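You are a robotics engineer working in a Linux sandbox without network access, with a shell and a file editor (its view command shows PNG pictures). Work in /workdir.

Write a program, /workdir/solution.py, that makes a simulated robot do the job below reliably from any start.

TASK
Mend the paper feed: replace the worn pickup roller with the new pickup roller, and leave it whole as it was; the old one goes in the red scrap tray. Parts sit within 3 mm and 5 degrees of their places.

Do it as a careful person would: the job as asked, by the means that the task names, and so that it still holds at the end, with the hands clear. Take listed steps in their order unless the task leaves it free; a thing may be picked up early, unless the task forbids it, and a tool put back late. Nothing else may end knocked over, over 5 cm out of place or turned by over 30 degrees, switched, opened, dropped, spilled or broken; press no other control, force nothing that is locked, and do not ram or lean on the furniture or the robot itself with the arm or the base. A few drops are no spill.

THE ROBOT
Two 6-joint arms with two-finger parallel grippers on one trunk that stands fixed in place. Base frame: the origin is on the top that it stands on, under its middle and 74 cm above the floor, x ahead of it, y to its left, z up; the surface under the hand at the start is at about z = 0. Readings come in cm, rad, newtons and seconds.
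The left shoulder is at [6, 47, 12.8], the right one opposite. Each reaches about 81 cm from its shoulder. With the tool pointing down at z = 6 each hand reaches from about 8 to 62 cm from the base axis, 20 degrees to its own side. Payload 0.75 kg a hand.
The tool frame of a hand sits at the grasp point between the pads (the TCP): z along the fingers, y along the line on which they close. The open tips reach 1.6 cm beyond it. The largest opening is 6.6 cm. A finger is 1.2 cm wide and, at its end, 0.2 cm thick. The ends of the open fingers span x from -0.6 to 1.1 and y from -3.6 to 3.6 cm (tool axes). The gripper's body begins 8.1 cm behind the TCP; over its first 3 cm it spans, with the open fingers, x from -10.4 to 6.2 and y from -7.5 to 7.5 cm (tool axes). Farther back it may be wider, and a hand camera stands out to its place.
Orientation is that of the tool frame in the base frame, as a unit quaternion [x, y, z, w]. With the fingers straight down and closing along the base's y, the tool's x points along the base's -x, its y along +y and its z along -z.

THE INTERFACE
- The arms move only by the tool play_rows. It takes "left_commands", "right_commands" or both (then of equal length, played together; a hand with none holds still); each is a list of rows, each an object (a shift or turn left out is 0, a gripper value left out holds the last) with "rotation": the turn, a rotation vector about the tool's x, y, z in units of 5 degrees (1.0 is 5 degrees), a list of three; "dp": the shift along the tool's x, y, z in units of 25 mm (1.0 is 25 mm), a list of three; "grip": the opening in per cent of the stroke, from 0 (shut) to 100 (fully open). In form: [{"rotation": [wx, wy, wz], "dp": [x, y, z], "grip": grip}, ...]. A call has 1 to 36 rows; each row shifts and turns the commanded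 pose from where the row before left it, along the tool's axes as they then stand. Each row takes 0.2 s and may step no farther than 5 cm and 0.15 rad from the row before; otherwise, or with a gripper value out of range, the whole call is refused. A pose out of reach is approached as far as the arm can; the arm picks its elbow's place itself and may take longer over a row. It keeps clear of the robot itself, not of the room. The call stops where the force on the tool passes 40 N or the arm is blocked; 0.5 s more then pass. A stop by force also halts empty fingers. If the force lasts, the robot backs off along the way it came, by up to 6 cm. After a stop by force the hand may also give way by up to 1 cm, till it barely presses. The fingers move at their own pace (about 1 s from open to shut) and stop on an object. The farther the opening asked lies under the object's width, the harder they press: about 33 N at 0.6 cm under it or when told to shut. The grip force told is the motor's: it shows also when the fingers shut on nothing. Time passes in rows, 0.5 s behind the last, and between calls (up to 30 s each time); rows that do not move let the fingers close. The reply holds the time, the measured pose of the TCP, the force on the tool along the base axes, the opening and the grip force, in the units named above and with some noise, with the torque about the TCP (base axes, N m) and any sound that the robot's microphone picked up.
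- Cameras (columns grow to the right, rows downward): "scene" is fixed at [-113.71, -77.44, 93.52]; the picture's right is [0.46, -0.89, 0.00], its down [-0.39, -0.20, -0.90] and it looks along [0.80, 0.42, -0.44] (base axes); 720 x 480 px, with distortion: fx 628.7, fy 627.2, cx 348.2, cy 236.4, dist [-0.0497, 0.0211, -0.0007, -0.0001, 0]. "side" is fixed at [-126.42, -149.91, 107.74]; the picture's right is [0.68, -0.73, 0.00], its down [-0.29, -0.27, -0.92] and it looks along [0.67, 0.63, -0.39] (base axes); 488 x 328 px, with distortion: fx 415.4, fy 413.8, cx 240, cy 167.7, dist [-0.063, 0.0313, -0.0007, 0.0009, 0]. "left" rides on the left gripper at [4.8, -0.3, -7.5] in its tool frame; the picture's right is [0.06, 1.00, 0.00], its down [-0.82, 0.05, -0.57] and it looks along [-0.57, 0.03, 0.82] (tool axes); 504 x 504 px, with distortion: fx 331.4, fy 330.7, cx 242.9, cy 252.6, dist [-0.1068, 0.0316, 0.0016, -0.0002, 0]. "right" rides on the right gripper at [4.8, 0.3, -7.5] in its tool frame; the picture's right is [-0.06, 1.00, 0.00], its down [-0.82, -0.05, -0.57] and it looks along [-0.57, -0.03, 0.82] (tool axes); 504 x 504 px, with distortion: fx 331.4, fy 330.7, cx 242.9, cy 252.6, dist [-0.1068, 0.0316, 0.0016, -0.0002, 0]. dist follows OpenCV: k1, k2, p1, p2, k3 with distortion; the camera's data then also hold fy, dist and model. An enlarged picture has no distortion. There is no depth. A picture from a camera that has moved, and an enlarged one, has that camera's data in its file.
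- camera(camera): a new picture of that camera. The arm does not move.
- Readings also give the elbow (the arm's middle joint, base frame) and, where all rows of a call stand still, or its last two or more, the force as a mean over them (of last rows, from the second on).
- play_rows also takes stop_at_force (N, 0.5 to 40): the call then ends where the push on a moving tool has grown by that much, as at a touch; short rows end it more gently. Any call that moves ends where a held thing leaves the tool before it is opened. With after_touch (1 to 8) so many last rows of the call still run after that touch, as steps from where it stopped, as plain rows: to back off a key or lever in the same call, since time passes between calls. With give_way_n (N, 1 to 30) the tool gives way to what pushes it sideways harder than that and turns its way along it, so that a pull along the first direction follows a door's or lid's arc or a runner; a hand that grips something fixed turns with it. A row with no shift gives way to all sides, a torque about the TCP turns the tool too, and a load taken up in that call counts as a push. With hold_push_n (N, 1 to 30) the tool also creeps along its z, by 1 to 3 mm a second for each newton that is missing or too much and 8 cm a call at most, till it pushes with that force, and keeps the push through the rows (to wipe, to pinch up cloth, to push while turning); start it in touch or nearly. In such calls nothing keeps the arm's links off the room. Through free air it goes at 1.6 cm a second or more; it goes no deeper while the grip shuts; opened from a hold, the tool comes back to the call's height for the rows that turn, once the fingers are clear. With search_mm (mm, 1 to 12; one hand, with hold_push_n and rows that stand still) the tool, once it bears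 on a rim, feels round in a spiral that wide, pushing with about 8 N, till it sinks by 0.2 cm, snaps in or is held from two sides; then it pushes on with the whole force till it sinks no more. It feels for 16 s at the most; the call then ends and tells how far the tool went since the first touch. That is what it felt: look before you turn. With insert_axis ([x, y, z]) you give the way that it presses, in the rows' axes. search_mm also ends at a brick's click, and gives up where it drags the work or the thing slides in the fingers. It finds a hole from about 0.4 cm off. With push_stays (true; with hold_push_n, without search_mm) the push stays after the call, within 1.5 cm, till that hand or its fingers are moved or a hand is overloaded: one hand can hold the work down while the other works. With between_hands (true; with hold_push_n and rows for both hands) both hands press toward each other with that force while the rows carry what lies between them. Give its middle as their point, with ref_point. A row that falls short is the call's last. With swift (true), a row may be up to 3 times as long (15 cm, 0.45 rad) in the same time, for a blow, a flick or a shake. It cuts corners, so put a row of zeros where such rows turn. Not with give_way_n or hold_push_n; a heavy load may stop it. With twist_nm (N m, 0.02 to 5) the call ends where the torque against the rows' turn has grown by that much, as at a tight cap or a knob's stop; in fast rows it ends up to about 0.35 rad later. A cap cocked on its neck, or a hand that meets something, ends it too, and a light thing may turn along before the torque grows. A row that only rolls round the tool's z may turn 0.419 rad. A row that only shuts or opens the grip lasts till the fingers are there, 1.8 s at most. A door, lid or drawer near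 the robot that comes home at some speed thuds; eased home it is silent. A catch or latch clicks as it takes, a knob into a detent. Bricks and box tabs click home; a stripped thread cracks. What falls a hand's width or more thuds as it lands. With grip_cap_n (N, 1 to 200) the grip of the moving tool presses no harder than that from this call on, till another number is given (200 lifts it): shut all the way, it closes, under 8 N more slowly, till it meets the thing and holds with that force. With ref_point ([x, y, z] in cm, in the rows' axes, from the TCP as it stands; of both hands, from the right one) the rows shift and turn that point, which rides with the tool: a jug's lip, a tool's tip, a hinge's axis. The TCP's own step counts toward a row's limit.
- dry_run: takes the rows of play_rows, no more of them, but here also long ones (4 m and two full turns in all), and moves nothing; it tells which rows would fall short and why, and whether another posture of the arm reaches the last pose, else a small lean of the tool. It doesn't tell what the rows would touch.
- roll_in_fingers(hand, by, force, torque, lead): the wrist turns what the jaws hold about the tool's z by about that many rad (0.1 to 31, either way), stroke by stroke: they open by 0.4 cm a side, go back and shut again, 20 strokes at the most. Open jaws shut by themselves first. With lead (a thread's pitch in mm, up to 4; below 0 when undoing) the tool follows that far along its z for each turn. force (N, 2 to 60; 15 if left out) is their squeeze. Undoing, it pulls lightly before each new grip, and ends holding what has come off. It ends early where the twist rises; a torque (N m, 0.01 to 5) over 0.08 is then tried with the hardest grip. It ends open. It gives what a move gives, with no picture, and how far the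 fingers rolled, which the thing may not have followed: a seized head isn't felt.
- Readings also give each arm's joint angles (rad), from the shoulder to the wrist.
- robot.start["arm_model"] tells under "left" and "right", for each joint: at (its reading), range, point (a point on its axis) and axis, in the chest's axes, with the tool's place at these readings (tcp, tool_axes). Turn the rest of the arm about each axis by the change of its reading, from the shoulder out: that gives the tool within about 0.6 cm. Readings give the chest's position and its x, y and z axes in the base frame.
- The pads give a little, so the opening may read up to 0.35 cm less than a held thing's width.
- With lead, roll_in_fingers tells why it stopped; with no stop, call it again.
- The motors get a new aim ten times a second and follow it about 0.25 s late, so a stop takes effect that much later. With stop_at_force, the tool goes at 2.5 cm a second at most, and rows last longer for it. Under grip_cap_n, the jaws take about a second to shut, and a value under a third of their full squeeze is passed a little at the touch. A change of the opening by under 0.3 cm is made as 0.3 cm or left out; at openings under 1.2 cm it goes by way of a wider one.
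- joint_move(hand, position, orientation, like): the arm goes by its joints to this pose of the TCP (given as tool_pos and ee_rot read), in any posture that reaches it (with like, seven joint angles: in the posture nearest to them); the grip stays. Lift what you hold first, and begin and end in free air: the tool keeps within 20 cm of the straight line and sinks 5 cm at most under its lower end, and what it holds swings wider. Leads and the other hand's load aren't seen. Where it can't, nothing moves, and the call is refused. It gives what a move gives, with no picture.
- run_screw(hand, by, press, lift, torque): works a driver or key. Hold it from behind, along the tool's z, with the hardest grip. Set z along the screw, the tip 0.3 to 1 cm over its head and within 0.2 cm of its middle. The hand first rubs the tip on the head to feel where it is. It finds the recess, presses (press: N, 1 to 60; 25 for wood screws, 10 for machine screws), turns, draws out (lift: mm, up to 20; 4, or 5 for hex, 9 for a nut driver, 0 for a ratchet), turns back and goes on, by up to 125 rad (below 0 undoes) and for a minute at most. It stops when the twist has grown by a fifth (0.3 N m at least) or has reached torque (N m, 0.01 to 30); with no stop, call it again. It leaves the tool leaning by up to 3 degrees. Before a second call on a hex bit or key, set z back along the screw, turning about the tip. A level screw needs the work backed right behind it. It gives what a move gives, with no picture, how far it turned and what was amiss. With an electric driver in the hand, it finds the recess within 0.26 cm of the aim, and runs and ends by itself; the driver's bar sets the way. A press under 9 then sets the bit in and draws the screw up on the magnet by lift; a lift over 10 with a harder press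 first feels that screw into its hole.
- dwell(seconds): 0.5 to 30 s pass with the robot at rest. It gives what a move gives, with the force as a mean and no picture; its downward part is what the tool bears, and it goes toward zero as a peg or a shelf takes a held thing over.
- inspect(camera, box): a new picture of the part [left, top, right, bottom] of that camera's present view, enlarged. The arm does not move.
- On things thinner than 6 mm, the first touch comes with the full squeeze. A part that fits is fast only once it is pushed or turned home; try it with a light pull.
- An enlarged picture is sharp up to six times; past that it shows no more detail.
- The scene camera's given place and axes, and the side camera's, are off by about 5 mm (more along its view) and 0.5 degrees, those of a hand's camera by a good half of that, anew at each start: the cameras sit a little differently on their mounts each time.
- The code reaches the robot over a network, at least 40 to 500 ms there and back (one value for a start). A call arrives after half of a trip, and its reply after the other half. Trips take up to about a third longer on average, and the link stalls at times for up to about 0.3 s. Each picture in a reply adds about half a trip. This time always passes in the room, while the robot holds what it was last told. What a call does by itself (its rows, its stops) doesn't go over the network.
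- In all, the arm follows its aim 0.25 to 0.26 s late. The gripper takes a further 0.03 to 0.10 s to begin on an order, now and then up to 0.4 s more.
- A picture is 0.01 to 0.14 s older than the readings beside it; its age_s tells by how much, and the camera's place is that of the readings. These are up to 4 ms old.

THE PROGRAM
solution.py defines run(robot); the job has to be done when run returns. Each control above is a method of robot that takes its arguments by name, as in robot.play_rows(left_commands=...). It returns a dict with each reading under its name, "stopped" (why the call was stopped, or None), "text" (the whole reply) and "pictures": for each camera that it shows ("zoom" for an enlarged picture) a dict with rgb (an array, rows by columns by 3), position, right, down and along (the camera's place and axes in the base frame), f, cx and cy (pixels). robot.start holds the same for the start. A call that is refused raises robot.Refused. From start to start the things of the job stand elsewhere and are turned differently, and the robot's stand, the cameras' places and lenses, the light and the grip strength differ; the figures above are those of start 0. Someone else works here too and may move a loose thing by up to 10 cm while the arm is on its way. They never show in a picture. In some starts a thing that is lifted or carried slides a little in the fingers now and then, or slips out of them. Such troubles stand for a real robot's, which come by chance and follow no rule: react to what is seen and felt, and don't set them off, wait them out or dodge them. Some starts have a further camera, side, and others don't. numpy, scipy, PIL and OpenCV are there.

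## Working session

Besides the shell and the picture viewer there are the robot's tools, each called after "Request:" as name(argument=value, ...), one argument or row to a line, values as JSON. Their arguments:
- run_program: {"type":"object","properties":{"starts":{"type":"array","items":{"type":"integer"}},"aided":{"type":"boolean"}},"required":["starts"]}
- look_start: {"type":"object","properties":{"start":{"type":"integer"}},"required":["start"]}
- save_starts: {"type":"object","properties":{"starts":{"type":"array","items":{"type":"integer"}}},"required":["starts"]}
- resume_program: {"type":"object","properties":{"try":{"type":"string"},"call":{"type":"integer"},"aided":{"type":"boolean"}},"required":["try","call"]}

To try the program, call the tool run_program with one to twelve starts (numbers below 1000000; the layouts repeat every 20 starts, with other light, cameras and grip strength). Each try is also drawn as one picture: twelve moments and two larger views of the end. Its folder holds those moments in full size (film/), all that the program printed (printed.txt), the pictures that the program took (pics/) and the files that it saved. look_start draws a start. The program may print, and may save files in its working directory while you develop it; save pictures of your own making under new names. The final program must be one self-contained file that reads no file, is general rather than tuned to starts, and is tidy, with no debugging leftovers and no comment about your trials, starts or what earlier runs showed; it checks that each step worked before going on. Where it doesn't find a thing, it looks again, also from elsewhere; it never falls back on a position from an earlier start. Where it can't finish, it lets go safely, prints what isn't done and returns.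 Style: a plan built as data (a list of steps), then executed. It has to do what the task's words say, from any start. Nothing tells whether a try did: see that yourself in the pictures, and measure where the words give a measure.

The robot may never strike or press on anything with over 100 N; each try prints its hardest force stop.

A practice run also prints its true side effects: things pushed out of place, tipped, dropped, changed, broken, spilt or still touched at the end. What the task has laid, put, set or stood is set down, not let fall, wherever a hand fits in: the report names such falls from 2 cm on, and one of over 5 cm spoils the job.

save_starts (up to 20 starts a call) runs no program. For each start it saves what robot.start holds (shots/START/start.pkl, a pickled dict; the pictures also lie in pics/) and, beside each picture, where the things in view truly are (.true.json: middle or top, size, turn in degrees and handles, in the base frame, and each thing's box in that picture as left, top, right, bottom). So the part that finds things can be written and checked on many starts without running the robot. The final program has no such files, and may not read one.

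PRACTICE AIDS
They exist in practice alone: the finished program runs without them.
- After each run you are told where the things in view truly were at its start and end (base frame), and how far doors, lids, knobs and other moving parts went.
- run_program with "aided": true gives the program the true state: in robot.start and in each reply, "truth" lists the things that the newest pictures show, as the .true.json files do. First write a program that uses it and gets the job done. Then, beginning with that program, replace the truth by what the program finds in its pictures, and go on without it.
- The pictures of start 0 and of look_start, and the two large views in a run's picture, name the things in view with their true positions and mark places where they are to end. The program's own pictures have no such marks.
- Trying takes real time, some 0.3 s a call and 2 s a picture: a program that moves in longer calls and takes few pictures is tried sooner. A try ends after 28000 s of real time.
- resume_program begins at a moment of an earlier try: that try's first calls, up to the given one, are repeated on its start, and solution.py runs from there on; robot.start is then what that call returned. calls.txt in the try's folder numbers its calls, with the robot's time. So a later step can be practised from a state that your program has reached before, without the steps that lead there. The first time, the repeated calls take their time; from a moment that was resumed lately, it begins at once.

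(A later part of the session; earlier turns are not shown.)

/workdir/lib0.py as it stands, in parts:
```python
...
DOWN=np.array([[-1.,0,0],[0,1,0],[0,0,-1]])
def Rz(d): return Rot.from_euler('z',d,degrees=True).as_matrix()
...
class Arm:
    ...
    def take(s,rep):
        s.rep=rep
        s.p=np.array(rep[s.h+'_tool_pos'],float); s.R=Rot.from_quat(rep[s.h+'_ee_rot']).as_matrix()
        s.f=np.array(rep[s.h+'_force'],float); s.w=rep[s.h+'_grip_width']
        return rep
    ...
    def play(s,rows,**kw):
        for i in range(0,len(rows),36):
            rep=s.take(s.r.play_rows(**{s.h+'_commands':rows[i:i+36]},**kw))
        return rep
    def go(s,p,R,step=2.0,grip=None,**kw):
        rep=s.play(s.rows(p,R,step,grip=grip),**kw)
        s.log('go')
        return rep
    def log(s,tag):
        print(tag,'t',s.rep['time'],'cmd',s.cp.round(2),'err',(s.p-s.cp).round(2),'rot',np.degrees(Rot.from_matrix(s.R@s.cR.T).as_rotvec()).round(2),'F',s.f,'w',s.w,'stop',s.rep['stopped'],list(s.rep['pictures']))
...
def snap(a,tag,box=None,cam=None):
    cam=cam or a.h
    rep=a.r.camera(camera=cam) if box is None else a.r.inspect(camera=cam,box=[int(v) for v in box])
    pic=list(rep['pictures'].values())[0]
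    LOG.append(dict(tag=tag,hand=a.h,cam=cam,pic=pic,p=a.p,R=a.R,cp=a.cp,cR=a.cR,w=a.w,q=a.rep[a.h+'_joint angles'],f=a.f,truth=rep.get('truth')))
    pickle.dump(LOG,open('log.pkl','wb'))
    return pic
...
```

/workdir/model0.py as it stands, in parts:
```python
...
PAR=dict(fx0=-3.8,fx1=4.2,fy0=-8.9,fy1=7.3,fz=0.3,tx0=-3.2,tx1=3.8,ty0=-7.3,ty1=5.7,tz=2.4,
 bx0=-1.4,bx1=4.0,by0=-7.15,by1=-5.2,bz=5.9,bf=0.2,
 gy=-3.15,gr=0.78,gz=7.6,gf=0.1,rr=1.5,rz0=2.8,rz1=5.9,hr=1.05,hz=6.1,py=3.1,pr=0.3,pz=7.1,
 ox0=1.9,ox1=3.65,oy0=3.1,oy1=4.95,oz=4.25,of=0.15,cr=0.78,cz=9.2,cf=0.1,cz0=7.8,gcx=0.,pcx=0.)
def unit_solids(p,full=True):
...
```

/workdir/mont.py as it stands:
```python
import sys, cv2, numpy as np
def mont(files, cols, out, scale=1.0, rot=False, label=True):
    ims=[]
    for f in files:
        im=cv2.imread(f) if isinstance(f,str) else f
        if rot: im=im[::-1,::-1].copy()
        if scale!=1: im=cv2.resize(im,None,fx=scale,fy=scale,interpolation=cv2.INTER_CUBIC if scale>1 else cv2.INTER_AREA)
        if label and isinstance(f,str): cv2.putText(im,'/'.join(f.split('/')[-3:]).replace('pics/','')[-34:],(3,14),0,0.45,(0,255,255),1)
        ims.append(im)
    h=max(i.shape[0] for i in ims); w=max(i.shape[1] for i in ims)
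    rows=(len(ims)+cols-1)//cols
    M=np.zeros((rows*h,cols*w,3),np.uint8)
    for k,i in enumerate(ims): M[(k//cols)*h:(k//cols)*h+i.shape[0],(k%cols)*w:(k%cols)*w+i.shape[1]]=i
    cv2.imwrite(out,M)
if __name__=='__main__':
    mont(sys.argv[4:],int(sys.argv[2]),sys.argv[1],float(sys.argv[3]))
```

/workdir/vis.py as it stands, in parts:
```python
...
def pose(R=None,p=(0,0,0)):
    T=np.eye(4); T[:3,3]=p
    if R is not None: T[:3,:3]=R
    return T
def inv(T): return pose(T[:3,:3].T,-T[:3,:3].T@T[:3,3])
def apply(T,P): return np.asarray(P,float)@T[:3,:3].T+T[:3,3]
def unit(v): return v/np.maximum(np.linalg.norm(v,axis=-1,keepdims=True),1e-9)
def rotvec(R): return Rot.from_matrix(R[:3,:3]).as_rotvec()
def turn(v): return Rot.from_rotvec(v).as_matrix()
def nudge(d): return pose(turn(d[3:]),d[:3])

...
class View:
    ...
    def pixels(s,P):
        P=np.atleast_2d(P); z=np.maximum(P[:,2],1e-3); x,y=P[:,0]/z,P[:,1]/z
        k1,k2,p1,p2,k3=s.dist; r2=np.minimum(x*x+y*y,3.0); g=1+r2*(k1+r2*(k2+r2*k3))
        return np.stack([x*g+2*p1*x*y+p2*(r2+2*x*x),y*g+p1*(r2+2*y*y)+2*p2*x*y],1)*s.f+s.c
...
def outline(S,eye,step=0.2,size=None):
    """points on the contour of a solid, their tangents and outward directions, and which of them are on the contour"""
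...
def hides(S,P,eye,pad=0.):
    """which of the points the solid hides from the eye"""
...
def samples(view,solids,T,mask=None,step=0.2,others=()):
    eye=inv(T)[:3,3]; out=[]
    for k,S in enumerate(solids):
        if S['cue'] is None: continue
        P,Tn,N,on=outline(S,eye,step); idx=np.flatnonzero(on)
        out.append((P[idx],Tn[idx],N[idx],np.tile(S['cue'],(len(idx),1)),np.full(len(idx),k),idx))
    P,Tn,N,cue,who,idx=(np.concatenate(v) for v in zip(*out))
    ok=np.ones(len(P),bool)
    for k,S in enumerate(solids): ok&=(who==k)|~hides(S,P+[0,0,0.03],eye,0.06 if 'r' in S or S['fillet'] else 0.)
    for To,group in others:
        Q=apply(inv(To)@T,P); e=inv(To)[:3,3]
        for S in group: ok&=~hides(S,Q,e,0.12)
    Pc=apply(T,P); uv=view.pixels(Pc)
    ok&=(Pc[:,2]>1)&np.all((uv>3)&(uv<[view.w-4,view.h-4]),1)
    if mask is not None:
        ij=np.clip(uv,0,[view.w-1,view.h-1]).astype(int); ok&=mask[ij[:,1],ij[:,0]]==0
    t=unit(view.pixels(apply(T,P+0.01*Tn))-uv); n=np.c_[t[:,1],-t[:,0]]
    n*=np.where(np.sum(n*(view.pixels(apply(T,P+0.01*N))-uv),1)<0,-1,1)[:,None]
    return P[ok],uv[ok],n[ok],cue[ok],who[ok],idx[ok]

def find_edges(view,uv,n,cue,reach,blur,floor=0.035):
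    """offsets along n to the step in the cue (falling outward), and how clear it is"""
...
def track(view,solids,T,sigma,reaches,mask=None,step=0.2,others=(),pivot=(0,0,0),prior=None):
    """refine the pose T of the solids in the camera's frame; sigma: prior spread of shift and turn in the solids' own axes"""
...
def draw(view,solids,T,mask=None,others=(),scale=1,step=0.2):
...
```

View /workdir/v/a.png

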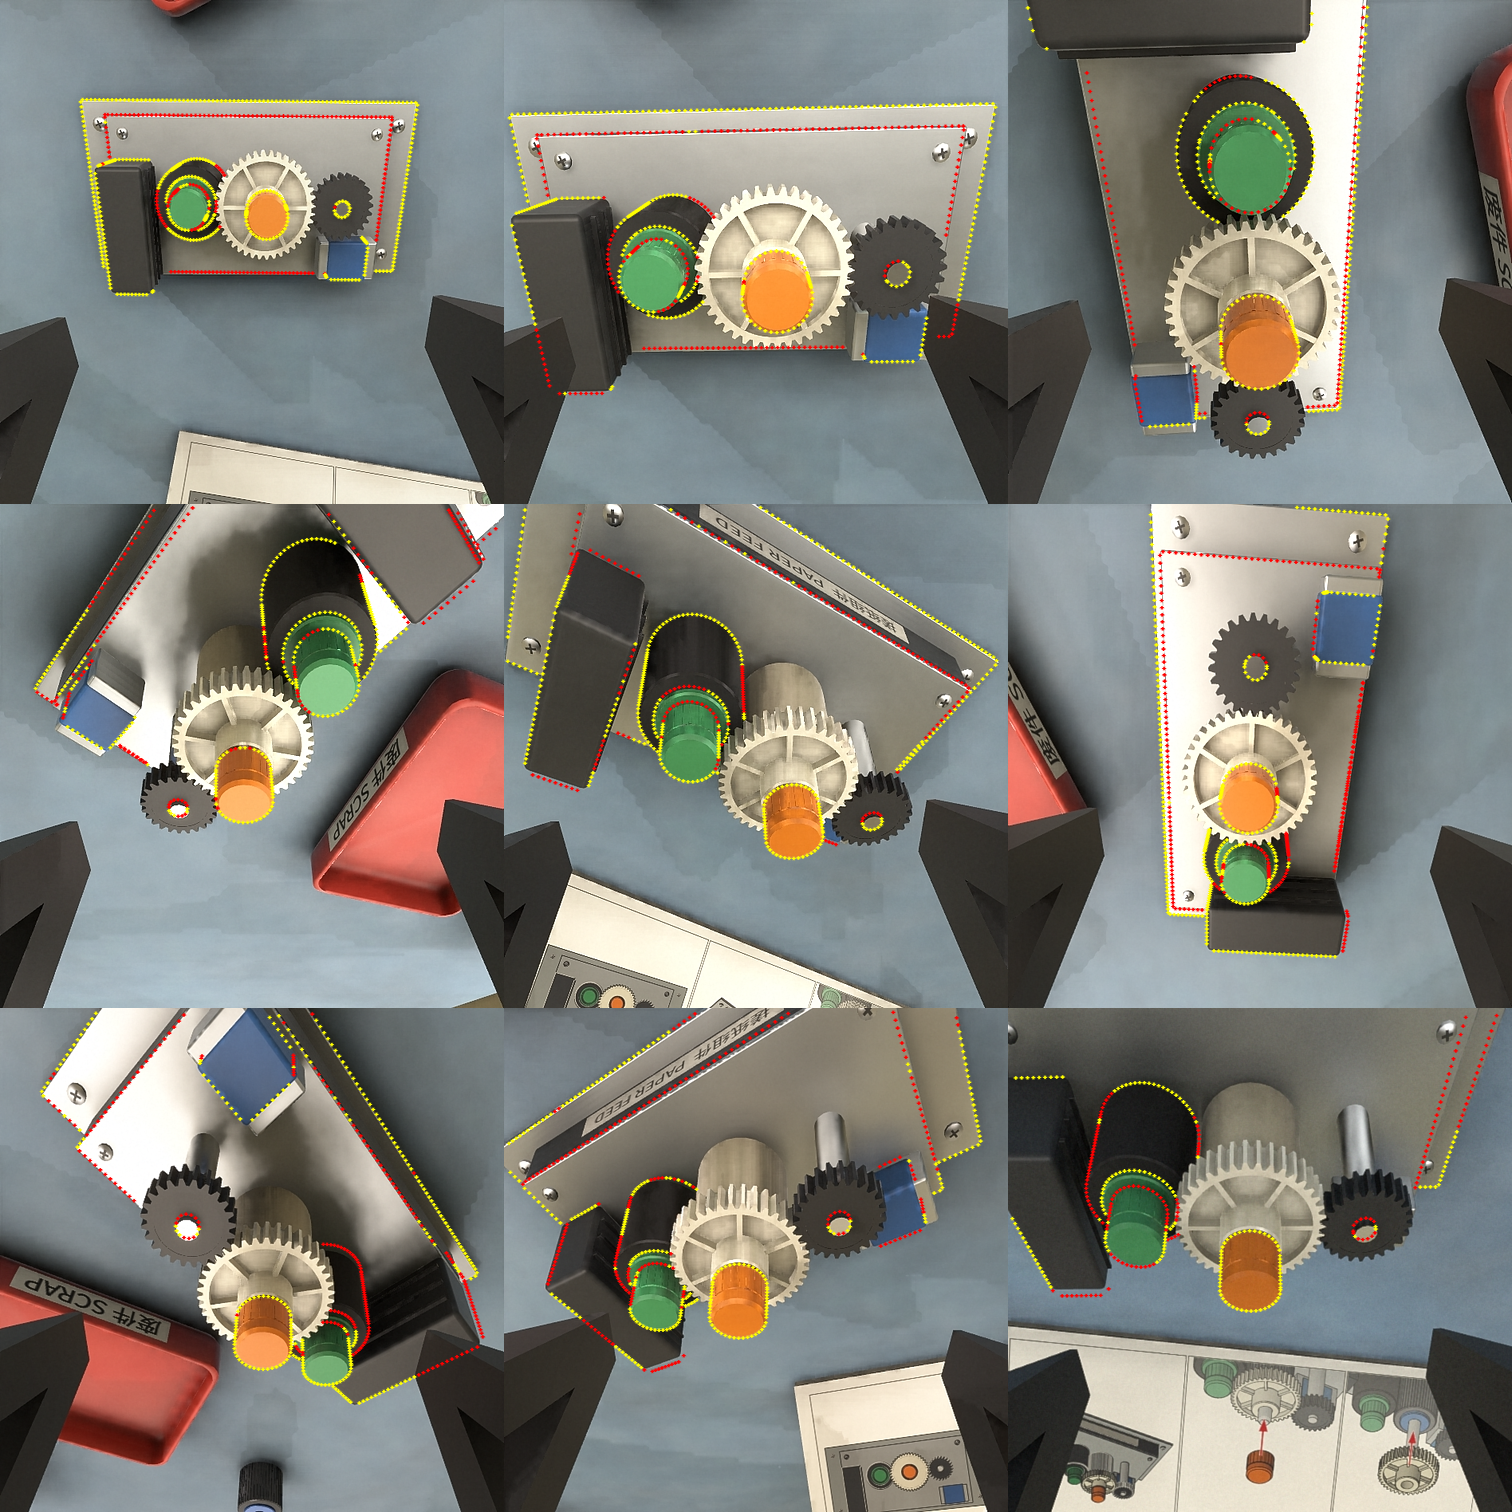

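```bash
cd /workdir; python3 - <<'EOF'
s=open('vis.py').read()
s=s.replace("""    for k,S in enumerate(solids): ok&=(who==k)|~hides(S,P+[0,0,0.03],eye,0.06 if 'r' in S or S['fillet'] else 0.)
""","""    for k,S in enumerate(solids):
        ok&=(who==k)|~hides(S,P+0.03*N,eye,0.06 if 'r' in S or S['fillet'] else 0.)
        if S['cue'] is not None: ok&=(who==k)|(cue@S['cue']<0.9)|~hides(S,P+0.03*N,2*P-eye,0.06)
""")
open('vis.py','w').write(s)
EOF
cat > ba.py <<'EOF'
import pickle,sys,time
from vis import *
def ba(items,PAR,solids_of,free,prior,sched=(5,4,3,3,2.5,2.5),pivot=np.array([0,0,7.]),sigma=(3,3,3,.3,.3,.3)):
    p=dict(PAR); C=pose(p=pivot)
    for reach in sched:
        A=np.zeros((len(free),len(free))); b=np.zeros(len(free)); st=[]; shs=[]
        for it in items:
            v=it['v']; sol=solids_of(p,it)
            it['T'],sh,_=track(v,sol,it['T'],it.get('sigma',sigma),[reach],pivot=pivot,mask=it.get('mask'),others=it.get('others',()),step=it.get('step',0.2)); T=it['T']; shs.append(sh)
            P,uv,n,cue,who,idx=samples(v,sol,T,it.get('mask'),it.get('step',0.2),it.get('others',()))
            if len(P)<8: continue
            off,q=find_edges(v,uv,n,cue,reach,1.0); eye=inv(T)[:3,3]
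            Jp=np.zeros((len(P),len(free)))
            for j,k in enumerate(free):
                p2=dict(p); p2[k]+=1e-3; s2=solids_of(p2,it)
                for w in np.unique(who):
                    if repr(s2[w])==repr(sol[w]): continue
                    m=who==w; P2=outline(s2[w],eye,it.get('step',0.2),sol[w])[0][idx[m]]
                    Jp[m,j]=np.sum((v.pixels(apply(T,P2))-uv[m])*n[m],1)/1e-3
            J=np.stack([np.sum((v.pixels(apply(T@C@nudge(1e-4*e),P-pivot))-uv)*n,1)/1e-4 for e in np.eye(6)],1)
            w=q/(1+(off/(reach*0.4))**2)**2
            Hc=J.T@(J*w[:,None])+np.diag(1/np.array(it.get('sigma',sigma))**2); B=Jp.T@(J*w[:,None]); K=B@np.linalg.inv(Hc)
            A+=Jp.T@(Jp*w[:,None])-K@B.T; b+=Jp.T@(w*off)-K@(J.T@(w*off))
        for j,k in enumerate(free):
            A[j,j]+=30
            if k in prior: A[j,j]+=prior[k][1]; b[j]+=prior[k][1]*(prior[k][0]-p[k])
        d=np.linalg.solve(A,b)
        for k,x in zip(free,d): p[k]+=x
        print(reach,np.mean(shs).round(3),np.abs(d).max().round(3),flush=True)
    return p
EOF
cat > t3.py <<'EOF'
from ba import *
from model0 import *
from mont import mont
items=pickle.load(open('fit0.pkl','rb'))
for it in items: it['v']=View(it['l']['pic'])
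Z=[it for it in items if it['l']['tag']!='full']
free=[k for k in PAR if k not in ('gcx','pcx')]
p=ba(Z,PAR,lambda p,it:unit_solids(p),free,dict(cz=(9.2,1e7),gz=(7.6,1e4),gy=(-3.15,1e4),fz=(0.3,1e3)),sched=(8,8,6,6,5,4,3,3,2.5,2.5,2.5))
print({k:round(float(v),3) for k,v in p.items()})
sol=unit_solids(p)
for it in items:
    it['T'],sh,H=track(it['v'],sol,it['T'],[3,3,3,.3,.3,.3],[5,3,3,2.5],pivot=np.array([0,0,7.]))
mont([draw(Z[i]['v'],sol,Z[i]['T']) for i in (1,5,12,19,27,44)],3,'v/a.png')
for it in items: del it['v']
pickle.dump((p,items),open('fit1.pkl','wb'))
EOF
time python3 t3.py
```

```text
8 0.759 0.271
8 0.911 0.088
6 0.944 0.03
6 0.947 0.01
5 0.949 0.017
4 0.949 0.016
3 0.947 0.022
3 0.947 0.012
2.5 0.945 0.016
2.5 0.944 0.011
2.5 0.944 0.009
{'fx0': -3.803, 'fx1': 4.407, 'fy0': -8.778, 'fy1': 7.595, 'fz': 0.152, 'tx0': -3.164, 'tx1': 3.982, 'ty0': -7.064, 'ty1': 5.965, 'tz': 2.4, 'bx0': -1.398, 'bx1': 3.997, 'by0': -7.213, 'by1': -5.188, 'bz': 5.678, 'bf': 0.245, 'gy': -3.158, 'gr': 0.839, 'gz': 7.58, 'gf': 0.389, 'rr': 1.496, 'rz0': 2.738, 'rz1': 5.784, 'hr': 1.073, 'hz': 5.949, 'py': 3.206, 'pr': 0.292, 'pz': 6.987, 'ox0': 1.964, 'ox1': 3.843, 'oy0': 3.251, 'oy1': 5.164, 'oz': 3.968, 'of': 0.146, 'cr': 0.798, 'cz': 9.2, 'cf': 0.413, 'cz0': 7.395, 'gcx': 0.0, 'pcx': 0.0}
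real	1m22.414s
user	1m21.838s
sys	0m0.732s
```

View /workdir/v/a.png

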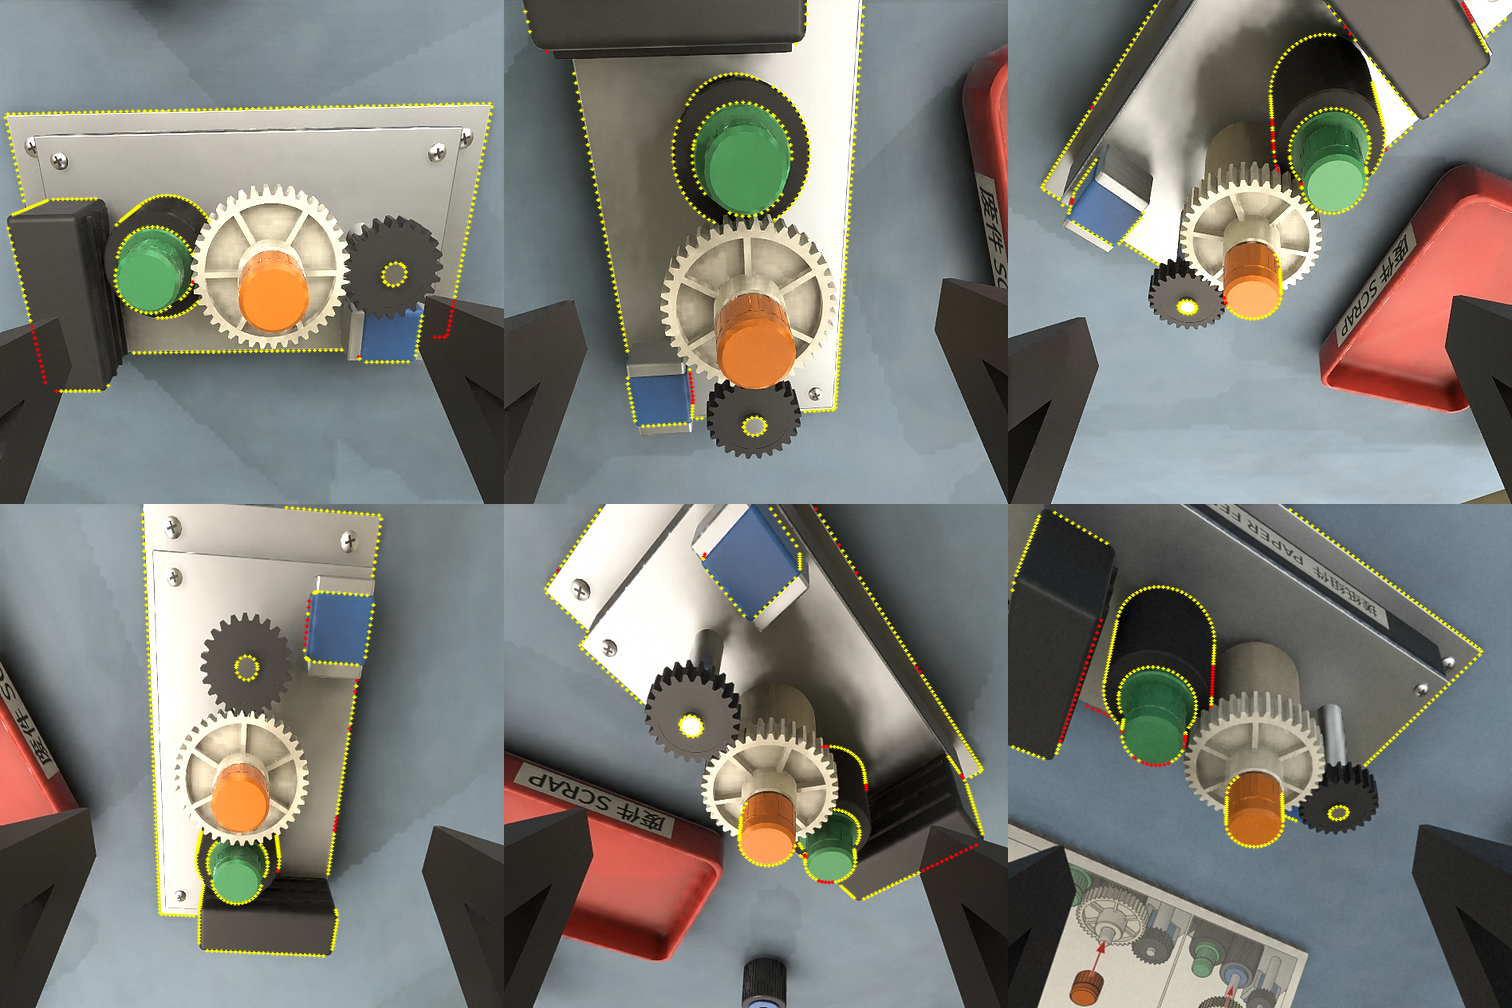

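```bash
cd /workdir; cat > t4.py <<'EOF'
import pickle
from vis import *
from scipy.optimize import least_squares
np.set_printoptions(suppress=True,linewidth=200)
p,items=pickle.load(open('fit1.pkl','rb'))
def fk(am,q):
    T=pose(np.array(am['tool_axes']).T,am['tcp'])
    for j in (6,5,4,3,1,0):
        R=turn(unit(np.array(am['axis'][j]))*(q[j]-am['at'][j])); c=np.array(am['point'][j]); T=pose(R,c-R@c)@T
    T[2,3]+=12.8
    return T
for run,st in (('004_start14',14),('004_start6',6)):
  am=pickle.load(open(f'shots/{st}/start.pkl','rb'))['arm_model']
  for h in ('right','left'):
    I=[it for it in items if it['run']==run and it['l']['cam']==h]
    print(run,h)
    rows=[]
    for it in I:
        l=it['l']; v=View(l['pic']); W=pose(p=it['S0'])@inv(it['T']); Tr=pose(l['R'],l['p']); M=inv(Tr)@v.T
        Tt=W@inv(M); it['Tt']=Tt; it['Tr']=Tr
    for a,b in zip(I[::2],I[1::2]):
        l=a['l']; Tt=b['Tt']; Tr=b['Tr']; D=inv(a['Tt'])@b['Tt']
        if st==14: print((Tr[:3,3]-a['S0']).round(1),'dpos',(Tt[:3,3]-Tr[:3,3]).round(2),'drot',np.degrees(rotvec(Tt[:3,:3]@Tr[:3,:3].T)).round(2),'F',l['f'],'full-zoom',D[:3,3].round(2),np.degrees(rotvec(D)).round(2))
    J=I[1::2]
    def res(x):
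        r=[]
        for it in J:
            q=np.array(it['l']['q']); dq=np.insert(x[:6],2,0)
            E=fk(am[h],q+dq)@inv(fk(am[h],q))
            T=pose(p=x[9:12])@E@it['Tr']@pose(p=x[6:9])
            r+=list(it['Tt'][:3,3]-T[:3,3])+list(np.degrees(rotvec(it['Tt'][:3,:3]@T[:3,:3].T))*0.2)
        return np.r_[r,x[6:9]*0.1,x[9:12]*0.1]
    s=least_squares(res,np.zeros(12)); r=s.fun[:-6].reshape(-1,6)
    print(' joint offs',np.degrees(s.x[:6]).round(2),'mount',s.x[6:9].round(2),'base',s.x[9:].round(2),'rms',r[:,:3].std(0).round(3),(r[:,3:].std(0)*5).round(2))
EOF
python3 t4.py
```

```text
004_start14 right
[ 0.1 -0.1 22.2] dpos [ 0.64 -0.73 -0.13] drot [0.78 3.26 3.78] F [-2.9 -8.  -3.9] full-zoom [-0.04 -0.03 -0.01] [-0.04  0.17  0.02]
[ 0.2 -0.  12.9] dpos [ 0.49 -0.63 -0.13] drot [0.97 3.6  2.35] F [ 6.9 11.8  2.2] full-zoom [-0.01 -0.01 -0.  ] [ 0.01  0.13 -0.01]
[ 0.2 -0.1 12.8] dpos [ 0.39 -0.42 -0.12] drot [1.08 3.7  2.33] F [ 5.3 12.4  1.4] full-zoom [ 0.   -0.01 -0.  ] [-0.01  0.07 -0.05]
[ 0.1 -0.  20.2] dpos [ 0.2  -0.33 -0.12] drot [0.94 3.73 3.31] F [0.5 0.7 0.8] full-zoom [ 0.01 -0.03 -0.06] [-0.06  0.04  0.01]
[ 0.   0.  14.8] dpos [ 0.14 -0.32 -0.12] drot [1.1  4.   2.59] F [ 6.2 13.3  2.1] full-zoom [ 0.03 -0.02 -0.03] [-0.04 -0.03  0.04]
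[-0.  -0.1 10.8] dpos [ 0.1  -0.28 -0.11] drot [1.11 3.99 2.12] F [ 5.7 12.7  0.3] full-zoom [ 0.   -0.01 -0.02] [-0.01  0.1  -0.  ]
[ 0.  -3.  12.9] dpos [ 0.07 -0.28 -0.14] drot [1.27 3.97 2.03] F [ 4.5 10.2  0.3] full-zoom [-0.01 -0.01 -0.01] [-0.04  0.21 -0.01]
[-0.   2.8 14.1] dpos [ 0.2  -0.32 -0.12] drot [0.92 3.82 2.82] F [ -5.8 -12.4  -3.6] full-zoom [-0.01 -0.   -0.06] [0.04 0.14 0.02]
[ 3.   0.  12.7] dpos [ 0.17 -0.3  -0.11] drot [1.28 4.1  2.52] F [ 6.2 13.4  1.4] full-zoom [ 0.01 -0.02 -0.01] [-0.06  0.04  0.04]
[-3.   0.  12.9] dpos [ 0.08 -0.29 -0.08] drot [0.93 3.81 2.16] F [ 4.4 11.5  0.8] full-zoom [-0.   -0.   -0.02] [0.02 0.04 0.02]
[-0.  -0.2 14.1] dpos [ 0.13 -0.3  -0.13] drot [1.08 3.9  2.4 ] F [-4.4 -9.4 -2.7] full-zoom [ 0.   -0.   -0.04] [0.06 0.07 0.01]
[ 0.1 -3.  13.1] dpos [ 0.23 -0.1   0.11] drot [1.43 2.59 1.63] F [4.5 7.8 0.6] full-zoom [-0.02 -0.   -0.01] [0.02 0.23 0.  ]
[ 1.9 -2.2 14.1] dpos [-0.05 -0.19  0.5 ] drot [2.52 3.09 2.21] F [-5.  -7.  -1.8] full-zoom [ 0.01 -0.03 -0.01] [-0.1   0.01  0.09]
[-3.  -2.3 14.1] dpos [ 0.76 -0.77 -0.37] drot [-0.55  2.81  0.84] F [-1.3 -6.7 -0.2] full-zoom [ 0.02  0.   -0.  ] [ 0.02 -0.   -0.02]
[-3.  -0.2 14.1] dpos [ 0.88 -1.05 -0.49] drot [-1.6   3.65  0.77] F [-1.4 -7.4 -1.6] full-zoom [ 0.03 -0.01  0.  ] [ 0.02 -0.14  0.01]
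 joint offs [-1.19 -0.14  0.08  3.79  0.94 -3.46] mount [-0.38  0.01  0.36] base [ 0.53 -0.47  0.11] rms [0.025 0.022 0.033] [0.1  0.18 0.1 ]
004_start14 left
[-0.   0.1 22.2] dpos [0.26 0.15 0.05] drot [ 1.89 -1.15  0.46] F [-7.  12.5 -5.7] full-zoom [-0.07 -0.06 -0.01] [-0.13  0.26  0.03]
[ 0.   0.  13.2] dpos [0.3 0.2 0.1] drot [ 1.89 -1.31 -0.22] F [  5.1 -11.9   2. ] full-zoom [-0.   -0.01 -0.02] [0.02 0.07 0.01]
[ 0.1 -0.  13.2] dpos [0.22 0.17 0.09] drot [ 1.87 -1.09 -0.22] F [ 3.1 -6.6  0.4] full-zoom [-0.02 -0.   -0.01] [0.07 0.17 0.07]
[ 0.   0.1 20.2] dpos [0.18 0.2  0.02] drot [ 1.85 -0.78  0.31] F [-5.2 11.4 -4.1] full-zoom [ 0.    0.03 -0.08] [0.13 0.06 0.05]
[ 0.1 -0.  15. ] dpos [0.17 0.24 0.05] drot [ 1.94 -0.91 -0.01] F [  6.  -13.5   2.6] full-zoom [-0.03  0.02 -0.08] [0.13 0.33 0.06]
[ 0.   0.1 11.1] dpos [0.17 0.23 0.05] drot [ 1.91 -0.87 -0.29] F [  5.6 -12.    0.9] full-zoom [-0.01  0.01 -0.02] [0.12 0.18 0.08]
[ 0.1  3.  13.3] dpos [0.2  0.23 0.06] drot [ 1.88 -0.84 -0.3 ] F [  5.3 -10.1   2. ] full-zoom [ 0.01  0.01 -0.02] [0.12 0.11 0.05]
[ 0.1 -2.7 14.1] dpos [0.17 0.2  0.03] drot [ 1.72 -0.85  0.05] F [-5.3 11.  -3.8] full-zoom [-0.08 -0.   -0.05] [0.04 0.6  0.04]
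[ 3. -0. 13.] dpos [0.18 0.19 0.05] drot [ 1.91 -0.61 -0.06] F [ 5.  -9.6  0.6] full-zoom [ 0.    0.02 -0.01] [0.18 0.11 0.06]
[-3.  -0.1 13.2] dpos [0.21 0.25 0.07] drot [ 1.87 -1.07 -0.26] F [  4.  -10.8   0.8] full-zoom [-0.02  0.01 -0.04] [ 0.16  0.17 -0.02]
[ 0.1  0.1 14.3] dpos [0.18 0.23 0.05] drot [ 1.92 -0.9  -0.13] F [-5.3  9.3 -2.2] full-zoom [-0.05  0.02 -0.06] [0.18 0.36 0.07]
[ 0.1  2.9 13.4] dpos [-0.    0.27 -0.21] drot [ 1.91 -0.41 -0.96] F [ 5.2 -7.6 -0.2] full-zoom [-0.01  0.01 -0.05] [0.13 0.19 0.03]
[ 2.   2.1 14.2] dpos [ 0.04  0.36 -0.18] drot [ 2.26 -0.2  -0.75] F [-5.7  7.4 -2.1] full-zoom [ 0.02  0.02 -0.03] [ 0.17  0.01 -0.05]
[-3.   2.3 14.1] dpos [0.32 0.11 0.16] drot [ 1.31 -1.   -0.39] F [-1.8  6.2 -1.3] full-zoom [-0.01 -0.03  0.  ] [-0.02  0.18 -0.26]
[-3.1  0.2 14.1] dpos [0.36 0.03 0.39] drot [ 1.15 -1.48 -0.1 ] F [-2.   6.9 -1.4] full-zoom [ 0.01 -0.03 -0.01] [-0.13  0.06 -0.11]
 joint offs [ 0.79  0.12  0.11 -1.71  1.08  0.64] mount [-0.04 -0.08 -0.08] base [ 0.54 -0.04  0.12] rms [0.016 0.013 0.03 ] [0.07 0.16 0.06]
004_start6 right
 joint offs [ 0.36 -0.09 -0.   -1.1  -0.46 -2.68] mount [0.1  0.1  0.25] base [ 0.02 -0.03 -0.11] rms [0.022 0.023 0.037] [0.13 0.16 0.04]
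004_start6 left
 joint offs [ 1.09  0.45 -0.49 -2.59  0.12 -0.05] mount [-0.02 -0.04 -0.32] base [-0.03 -0.13 -0.14] rms [0.019 0.016 0.018] [0.09 0.1  0.04]
```

```bash
cd /workdir; cat >> vis.py <<'EOF'

JOINTS=(0,1,3,4,5,6)
class Chain:
    def __init__(s,model,chest):
        s.at=np.array(model['at'])[list(JOINTS)]; s.range=np.array(model['range'])[list(JOINTS)]
        s.axis=unit(np.array(model['axis'],float)[list(JOINTS)]@chest[:3,:3].T); s.point=apply(chest,np.array(model['point'])[list(JOINTS)])
        u,_,vt=np.linalg.svd(np.array(model['tool_axes']).T); s.home=chest@pose(u@vt,model['tcp'])
    def forward(s,q,jac=False):
        T=np.eye(4); ax=[]; pt=[]
        for a,c,R in zip(s.axis,s.point,turn(s.axis*(q-s.at)[:,None])):
            ax.append(T[:3,:3]@a); pt.append(apply(T,c)); T=T@pose(R,c-R@c)
        T=T@s.home
        if not jac: return T
        ax=np.array(ax); return T,np.r_[np.cross(ax,T[:3,3]-np.array(pt)).T,ax.T]
    def solve(s,goal,q):
        q=q.copy()
        for _ in range(60):
            T,J=s.forward(q,True); e=np.r_[goal[:3,3]-T[:3,3],20*rotvec(goal[:3,:3]@T[:3,:3].T)]; J[3:]*=20
            if np.abs(e).max()<1e-3: return q
            d=np.linalg.solve(J.T@J+0.05*np.eye(6),J.T@e); q=np.clip(q+d*min(1,0.4/np.abs(d).max()),*s.range.T)
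        return None
EOF
cat > t5.py <<'EOF'
import pickle
from vis import *
np.set_printoptions(suppress=True,linewidth=200)
L=pickle.load(open('runs/004_start14/log.pkl','rb')); am=pickle.load(open(f'shots/14/start.pkl','rb'))['arm_model']
for h in ('right','left'):
    ch=Chain(am[h],pose(p=[0,0,12.8])); last=None
    for l in L:
        if l['tag']=='full' and l['hand']==h:
            q=np.array(l['q'])[list(JOINTS)]; Tr=pose(l['R'],l['p']); qr=ch.solve(Tr,q); qc=ch.solve(pose(l['cR'],l['cp']),q)
            print('fkerr',(ch.forward(q)[:3,3]-l['p']).round(2),'q-qc mrad',((qr-qc)*1000).round(0),'moved',None if last is None else ((qc-last)*1000).round(0)); last=qc
EOF
python3 t5.py
```

```text
fkerr [ 0.06 -0.03  0.02] q-qc mrad [ -3.  11. -29.  -2.  17.  -5.] moved None
fkerr [ 0.03 -0.01 -0.  ] q-qc mrad [-3. 24. -4. -2.  4. -1.] moved [  -0. -139.  531.   -0. -391.   -0.]
fkerr [-0.07  0.01  0.01] q-qc mrad [-3. 23. -1. -4.  1.  3.] moved [   0.    0.   -1.   -0.    1. -785.]
fkerr [ 0.01 -0.01  0.04] q-qc mrad [ -1.  10. -27.  -3.  20.   5.] moved [   0.   58. -307.   -1.  249. -785.]
fkerr [-0.01 -0.02 -0.04] q-qc mrad [  1.  29. -12.  -2.  13.   3.] moved [  -0.  -51.  228.    0. -177.    0.]
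fkerr [-0.01 -0.   -0.  ] q-qc mrad [ 1. 24. -3. -3.  6.  4.] moved [   0.   -7.  145.   -0. -139.    0.]
fkerr [-0.04  0.   -0.04] q-qc mrad [ 1. 22. -1. -3.  2.  1.] moved [ -26. -123.  144.   -0.  -22.  -26.]
fkerr [-0.07  0.01  0.  ] q-qc mrad [ -0. -18.  30.  -3. -13.  -1.] moved [  49.  295. -524.    0.  230.   49.]
fkerr [0.01 0.01 0.01] q-qc mrad [ 1. 25. -0. -3.  2.  7.] moved [-73. -96. 178.  -0. -82. -73.]
fkerr [-0.04  0.03  0.04] q-qc mrad [ 1. 23. -4. -3.  6. -0.] moved [ 102. -136.  240.    0. -104.  102.]
fkerr [-0.03  0.03 -0.02] q-qc mrad [ -1. -11.  17.  -3.  -7.   2.] moved [ -52.   59. -103.   -0.   44.  -52.]
fkerr [ 0.03 -0.01  0.04] q-qc mrad [-1. 18. -1. -3.  4. -2.] moved [ -97. -333.  588.  206. -547. -172.]
fkerr [-0.03  0.01  0.  ] q-qc mrad [ -1. -10.  14.  -1.  -4.   4.] moved [ -85.  228. -366.  142.  382. -833.]
fkerr [0.04 0.01 0.04] q-qc mrad [ -1. -12.  13.  -1.  -3.  -5.] moved [ 334. -254.  427. -694. -427. 2346.]
fkerr [0.02 0.   0.01] q-qc mrad [ 1. -9. 14. -5. -5.  2.] moved [  90.  189. -270. -184.  302.  591.]
fkerr [-0.03 -0.01 -0.07] q-qc mrad [ -1.   1. -11.   2.  11.  -2.] moved None
fkerr [-0.    0.01  0.04] q-qc mrad [ -0.  22. -11.   0.  11.  -0.] moved [   0.  -72.  398.   -0. -326.   -0.]
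fkerr [0.01 0.02 0.04] q-qc mrad [-0. 20. -6. -4.  3.  1.] moved [   0.   -0.    0.   -0.    0. -785.]
fkerr [ 0.04 -0.01  0.  ] q-qc mrad [-0. -1. -3. -2.  5.  5.] moved [   0.   33. -259.   -1.  226. -785.]
fkerr [ 0.02 -0.02  0.04] q-qc mrad [-0. 22. -5. -2.  3.  2.] moved [  -0.  -31.  188.    0. -158.    0.]
fkerr [ 0.   -0.    0.02] q-qc mrad [-1. 18. -0. -2.  2.  2.] moved [   0.    1.  131.   -0. -132.    0.]
fkerr [ 0.02 -0.05  0.01] q-qc mrad [  1.  21. -10.  -2.   9.   4.] moved [ -27. -117.  130.   -0.  -13.  -27.]
fkerr [-0.02 -0.03 -0.06] q-qc mrad [-3. -9. 14. -1. -3. -2.] moved [  52.  257. -447.    0.  190.   52.]
fkerr [-0.01 -0.01 -0.02] q-qc mrad [  1.  25. -10.  -2.   7.   3.] moved [-75. -75. 136.  -0. -60. -75.]
fkerr [-0.04 -0.03 -0.01] q-qc mrad [  1.  25. -15.  -1.  10.   1.] moved [ 104. -124.  215.    0.  -91.  104.]
fkerr [ 0.04  0.08 -0.05] q-qc mrad [-1. -3. -3. -2.  8.  2.] moved [-53.  56. -95.  -0.  39. -53.]
fkerr [-0.04  0.02  0.  ] q-qc mrad [  1.  20. -12.  -3.   7.  -2.] moved [-101. -315.  547.  213. -521. -182.]
fkerr [-0.01  0.02 -0.02] q-qc mrad [-1. -3. -1.  0.  4.  7.] moved [ -85.  223. -352.  137.  376. -836.]
fkerr [ 0.    0.04 -0.01] q-qc mrad [-1. -8.  8. -3.  3. -2.] moved [ 340. -252.  417. -697. -426. 2367.]
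fkerr [ 0.01  0.06 -0.  ] q-qc mrad [ 3. -7. 12. -6. -1.  3.] moved [  93.  184. -256. -186.  296.  602.]
```

```bash
cd /workdir; cat > ex3.py <<'EOF'
def run(robot):
    a=Arm(robot,'right'); R=Rz(90)@DOWN
    a.go([29,-9.4,22],R)
    a.go([29,-9.4,16],R)
    for i in range(2):
        a.take(robot.dwell(seconds=2)); a.log('dwell')
    a.play([{}]*10); a.log('still')
    print('--- down 2mm')
    for i in range(6): a.go(a.cp+[0,0,-0.2],R)
    print('--- y+ 1mm')
    for i in range(6): a.go(a.cp+[0,0.1,0],R)
    print('--- y- 1mm')
    for i in range(8): a.go(a.cp+[0,-0.1,0],R)
    print('--- x+ 1mm')
    for i in range(5): a.go(a.cp+[0.1,0,0],R)
    print('--- x- 1mm')
    for i in range(5): a.go(a.cp+[-0.1,0,0],R)
    print('--- up 3mm')
    for i in range(8): a.go(a.cp+[0,0,0.3],R)
    print('--- down 3mm')
    for i in range(8): a.go(a.cp+[0,0,-0.3],R)
    print('--- slow 2cm')
    a.go(a.cp+[0,0,4],R)
    a.go(a.cp+[0,0,-2],R,step=0.2)
    a.go(a.cp+[0,0,-2],R,step=0.2)
    a.go(a.cp+[0,0,-1],R,step=0.2,stop_at_force=5)
    print(a.rep['text'])
    for g in (60,40,30,20,10,0):
        a.go(a.cp,R,grip=g); snap(a,'grip')
    print(robot.dry_run(right_commands=[{'dp':[-12,0,0]}]))
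    print(robot.dry_run(right_commands=[{'dp':[-1,0,0]}]))
EOF
cat lib0.py ex3.py > solution.py
```

```text
(no output)
```

Request:
run_program(
  starts=[2],
)

```text
start 2: the program ran to its end; ended at 63 s after 69 calls; force stops 0; side effects: none; picture: runs/005_start2/film.png
truly, at the start (base frame, cm): brake roller middle [29.0, -12.6, 4.4], turned -90.0 degrees; new pickup roller middle [31.7, -24.4, 1.7], turned -90.0 degrees; feed gear middle [29.0, -9.4, 6.9], turned -90.0 degrees; green shaft clip middle [29.0, -12.6, 6.9], turned -90.0 degrees; orange shaft clip middle [29.0, -9.4, 8.5], turned -90.0 degrees; worn pickup roller middle [29.0, -9.4, 4.4], turned -90.0 degrees; red scrap tray top [26.8, 7.7, 0.4], turned -64.0 degrees; scrap tray middle [26.8, 7.7, 1.2], turned -64.0 degrees; leaflet middle [57.2, -12.7, 13.3], turned -76.0 degrees
truly, at the end (base frame, cm): brake roller middle [29.0, -12.6, 4.4], turned -90.0 degrees; new pickup roller middle [31.7, -24.4, 1.7], turned -90.0 degrees; feed gear middle [29.0, -9.4, 6.9], turned -90.0 degrees; green shaft clip middle [29.0, -12.6, 6.9], turned -90.0 degrees; orange shaft clip middle [29.0, -9.4, 8.5], turned -90.0 degrees; worn pickup roller middle [29.0, -9.4, 4.4], turned -90.0 degrees; red scrap tray top [26.8, 7.7, 0.4], turned -64.0 degrees; scrap tray middle [26.8, 7.7, 1.2], turned -64.0 degrees; leaflet middle [57.2, -12.7, 13.3], turned -76.0 degrees
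ne []
go t 48.4 cmd [29.  -9.6 14.8] err [ 0.11  0.12 -0.09] rot [-0.08  0.24  0.  ] F [1.9 4.1 2.3] w 6.59 stop None []
--- slow 2cm
go t 49.3 cmd [29.  -9.6 18.8] err [ 0.02 -0.05 -1.  ] rot [-0.97  0.81  0.  ] F [ 1.3  1.2 -3.1] w 6.59 stop None []
go t 51.9 cmd [29.  -9.6 16.8] err [ 0.11  0.11 -0.19] rot [-0.32  0.32  0.  ] F [3.4 4.5 1.6] w 6.59 stop None []
go t 54.5 cmd [29.  -9.6 14.8] err [0.11 0.08 0.25] rot [ 0.16 -0.    0.  ] F [1.2 2.3 3. ] w 6.59 stop None []
go t 56.1 cmd [29.  -9.6 13.8] err [0.07 0.02 0.41] rot [ 0.41 -0.08  0.  ] F [1.1 0.5 2.6] w 6.59 stop None []
time: 56.1
left_tool_pos: [34.82, 5.68, 24.56]
left_ee_rot: [0.003, 1.0, 0.004, -0.004]
left_force: [0.8, -0.7, 0.6]
left_ft_torque: [0.01, 0.01, 0.02]
left_grip_width: 6.59
left_grip_force: 0.0
left_joint angles: [0.962, 0.653, 0.0, 0.525, 0.003, 1.977, 0.956]
left_elbow: [19.08, 28.2, 33.02]
right_tool_pos: [29.07, -9.58, 14.21]
right_ee_rot: [-0.707, 0.707, 0.002, 0.003]
right_force: [1.1, 0.5, 2.6]
right_ft_torque: [-0.16, 0.12, 0.01]
right_grip_width: 6.59
right_grip_force: 0.0
right_joint angles: [1.018, 0.293, 0.0, 1.466, 0.002, 1.377, -0.555]
right_elbow: [13.59, -34.8, 39.8]
right joints allow a turn about the tool's z of: [3.491, -2.443]
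chest position: [0.02, 0.0, 12.82]
chest axes: [[1.0, 0.0, 0.0], [0.0, 1.0, 0.0], [0.0, 0.0, 1.0]]
go t 57.3 cmd [29.  -9.6 13.8] err [0.1  0.   0.37] rot [ 0.24 -0.24  0.  ] F [ 0.7 -1.4  1.4] w 4.01 stop None []
go t 58.4 cmd [29.  -9.6 13.8] err [0.1  0.01 0.32] rot [ 0.24 -0.08  0.  ] F [-1.3 -0.6  2. ] w 2.6 stop None []
go t 59.5 cmd [29.  -9.6 13.8] err [ 0.12 -0.02  0.27] rot [ 0.08 -0.08  0.  ] F [-2.8 -3.7 -0.8] w 1.99 stop None []
go t 60.6 cmd [29.  -9.6 13.8] err [ 0.1  -0.01  0.26] rot [ 0.08 -0.08  0.  ] F [-0.6 -0.3  1.8] w 1.29 stop None []
go t 61.7 cmd [29.  -9.6 13.8] err [ 0.09 -0.01  0.24] rot [ 0.16 -0.    0.  ] F [-1.4 -1.2  0.4] w 0.61 stop None []
go t 62.8 cmd [29.  -9.6 13.8] err [0.09 0.01 0.15] rot [ 0.24 -0.08  0.  ] F [1.6 3.  3. ] w 0.0 stop None []
{'stopped': None, 'text': 'right hand would fall short: row 1 (row 1: the arm would meet the other arm; short by 23.1 cm and 0.0 rad; no clear posture reaches the last pose from here)', 'right hand would fall short': 'row 1 (row 1: the arm would meet the other arm; short by 23.1 cm and 0.0 rad; no clear posture reaches the last pose from here)', 'pictures': {}}
{'stopped': None, 'text': 'every row is in reach', 'every row is in reach': '', 'pictures': {}}
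```

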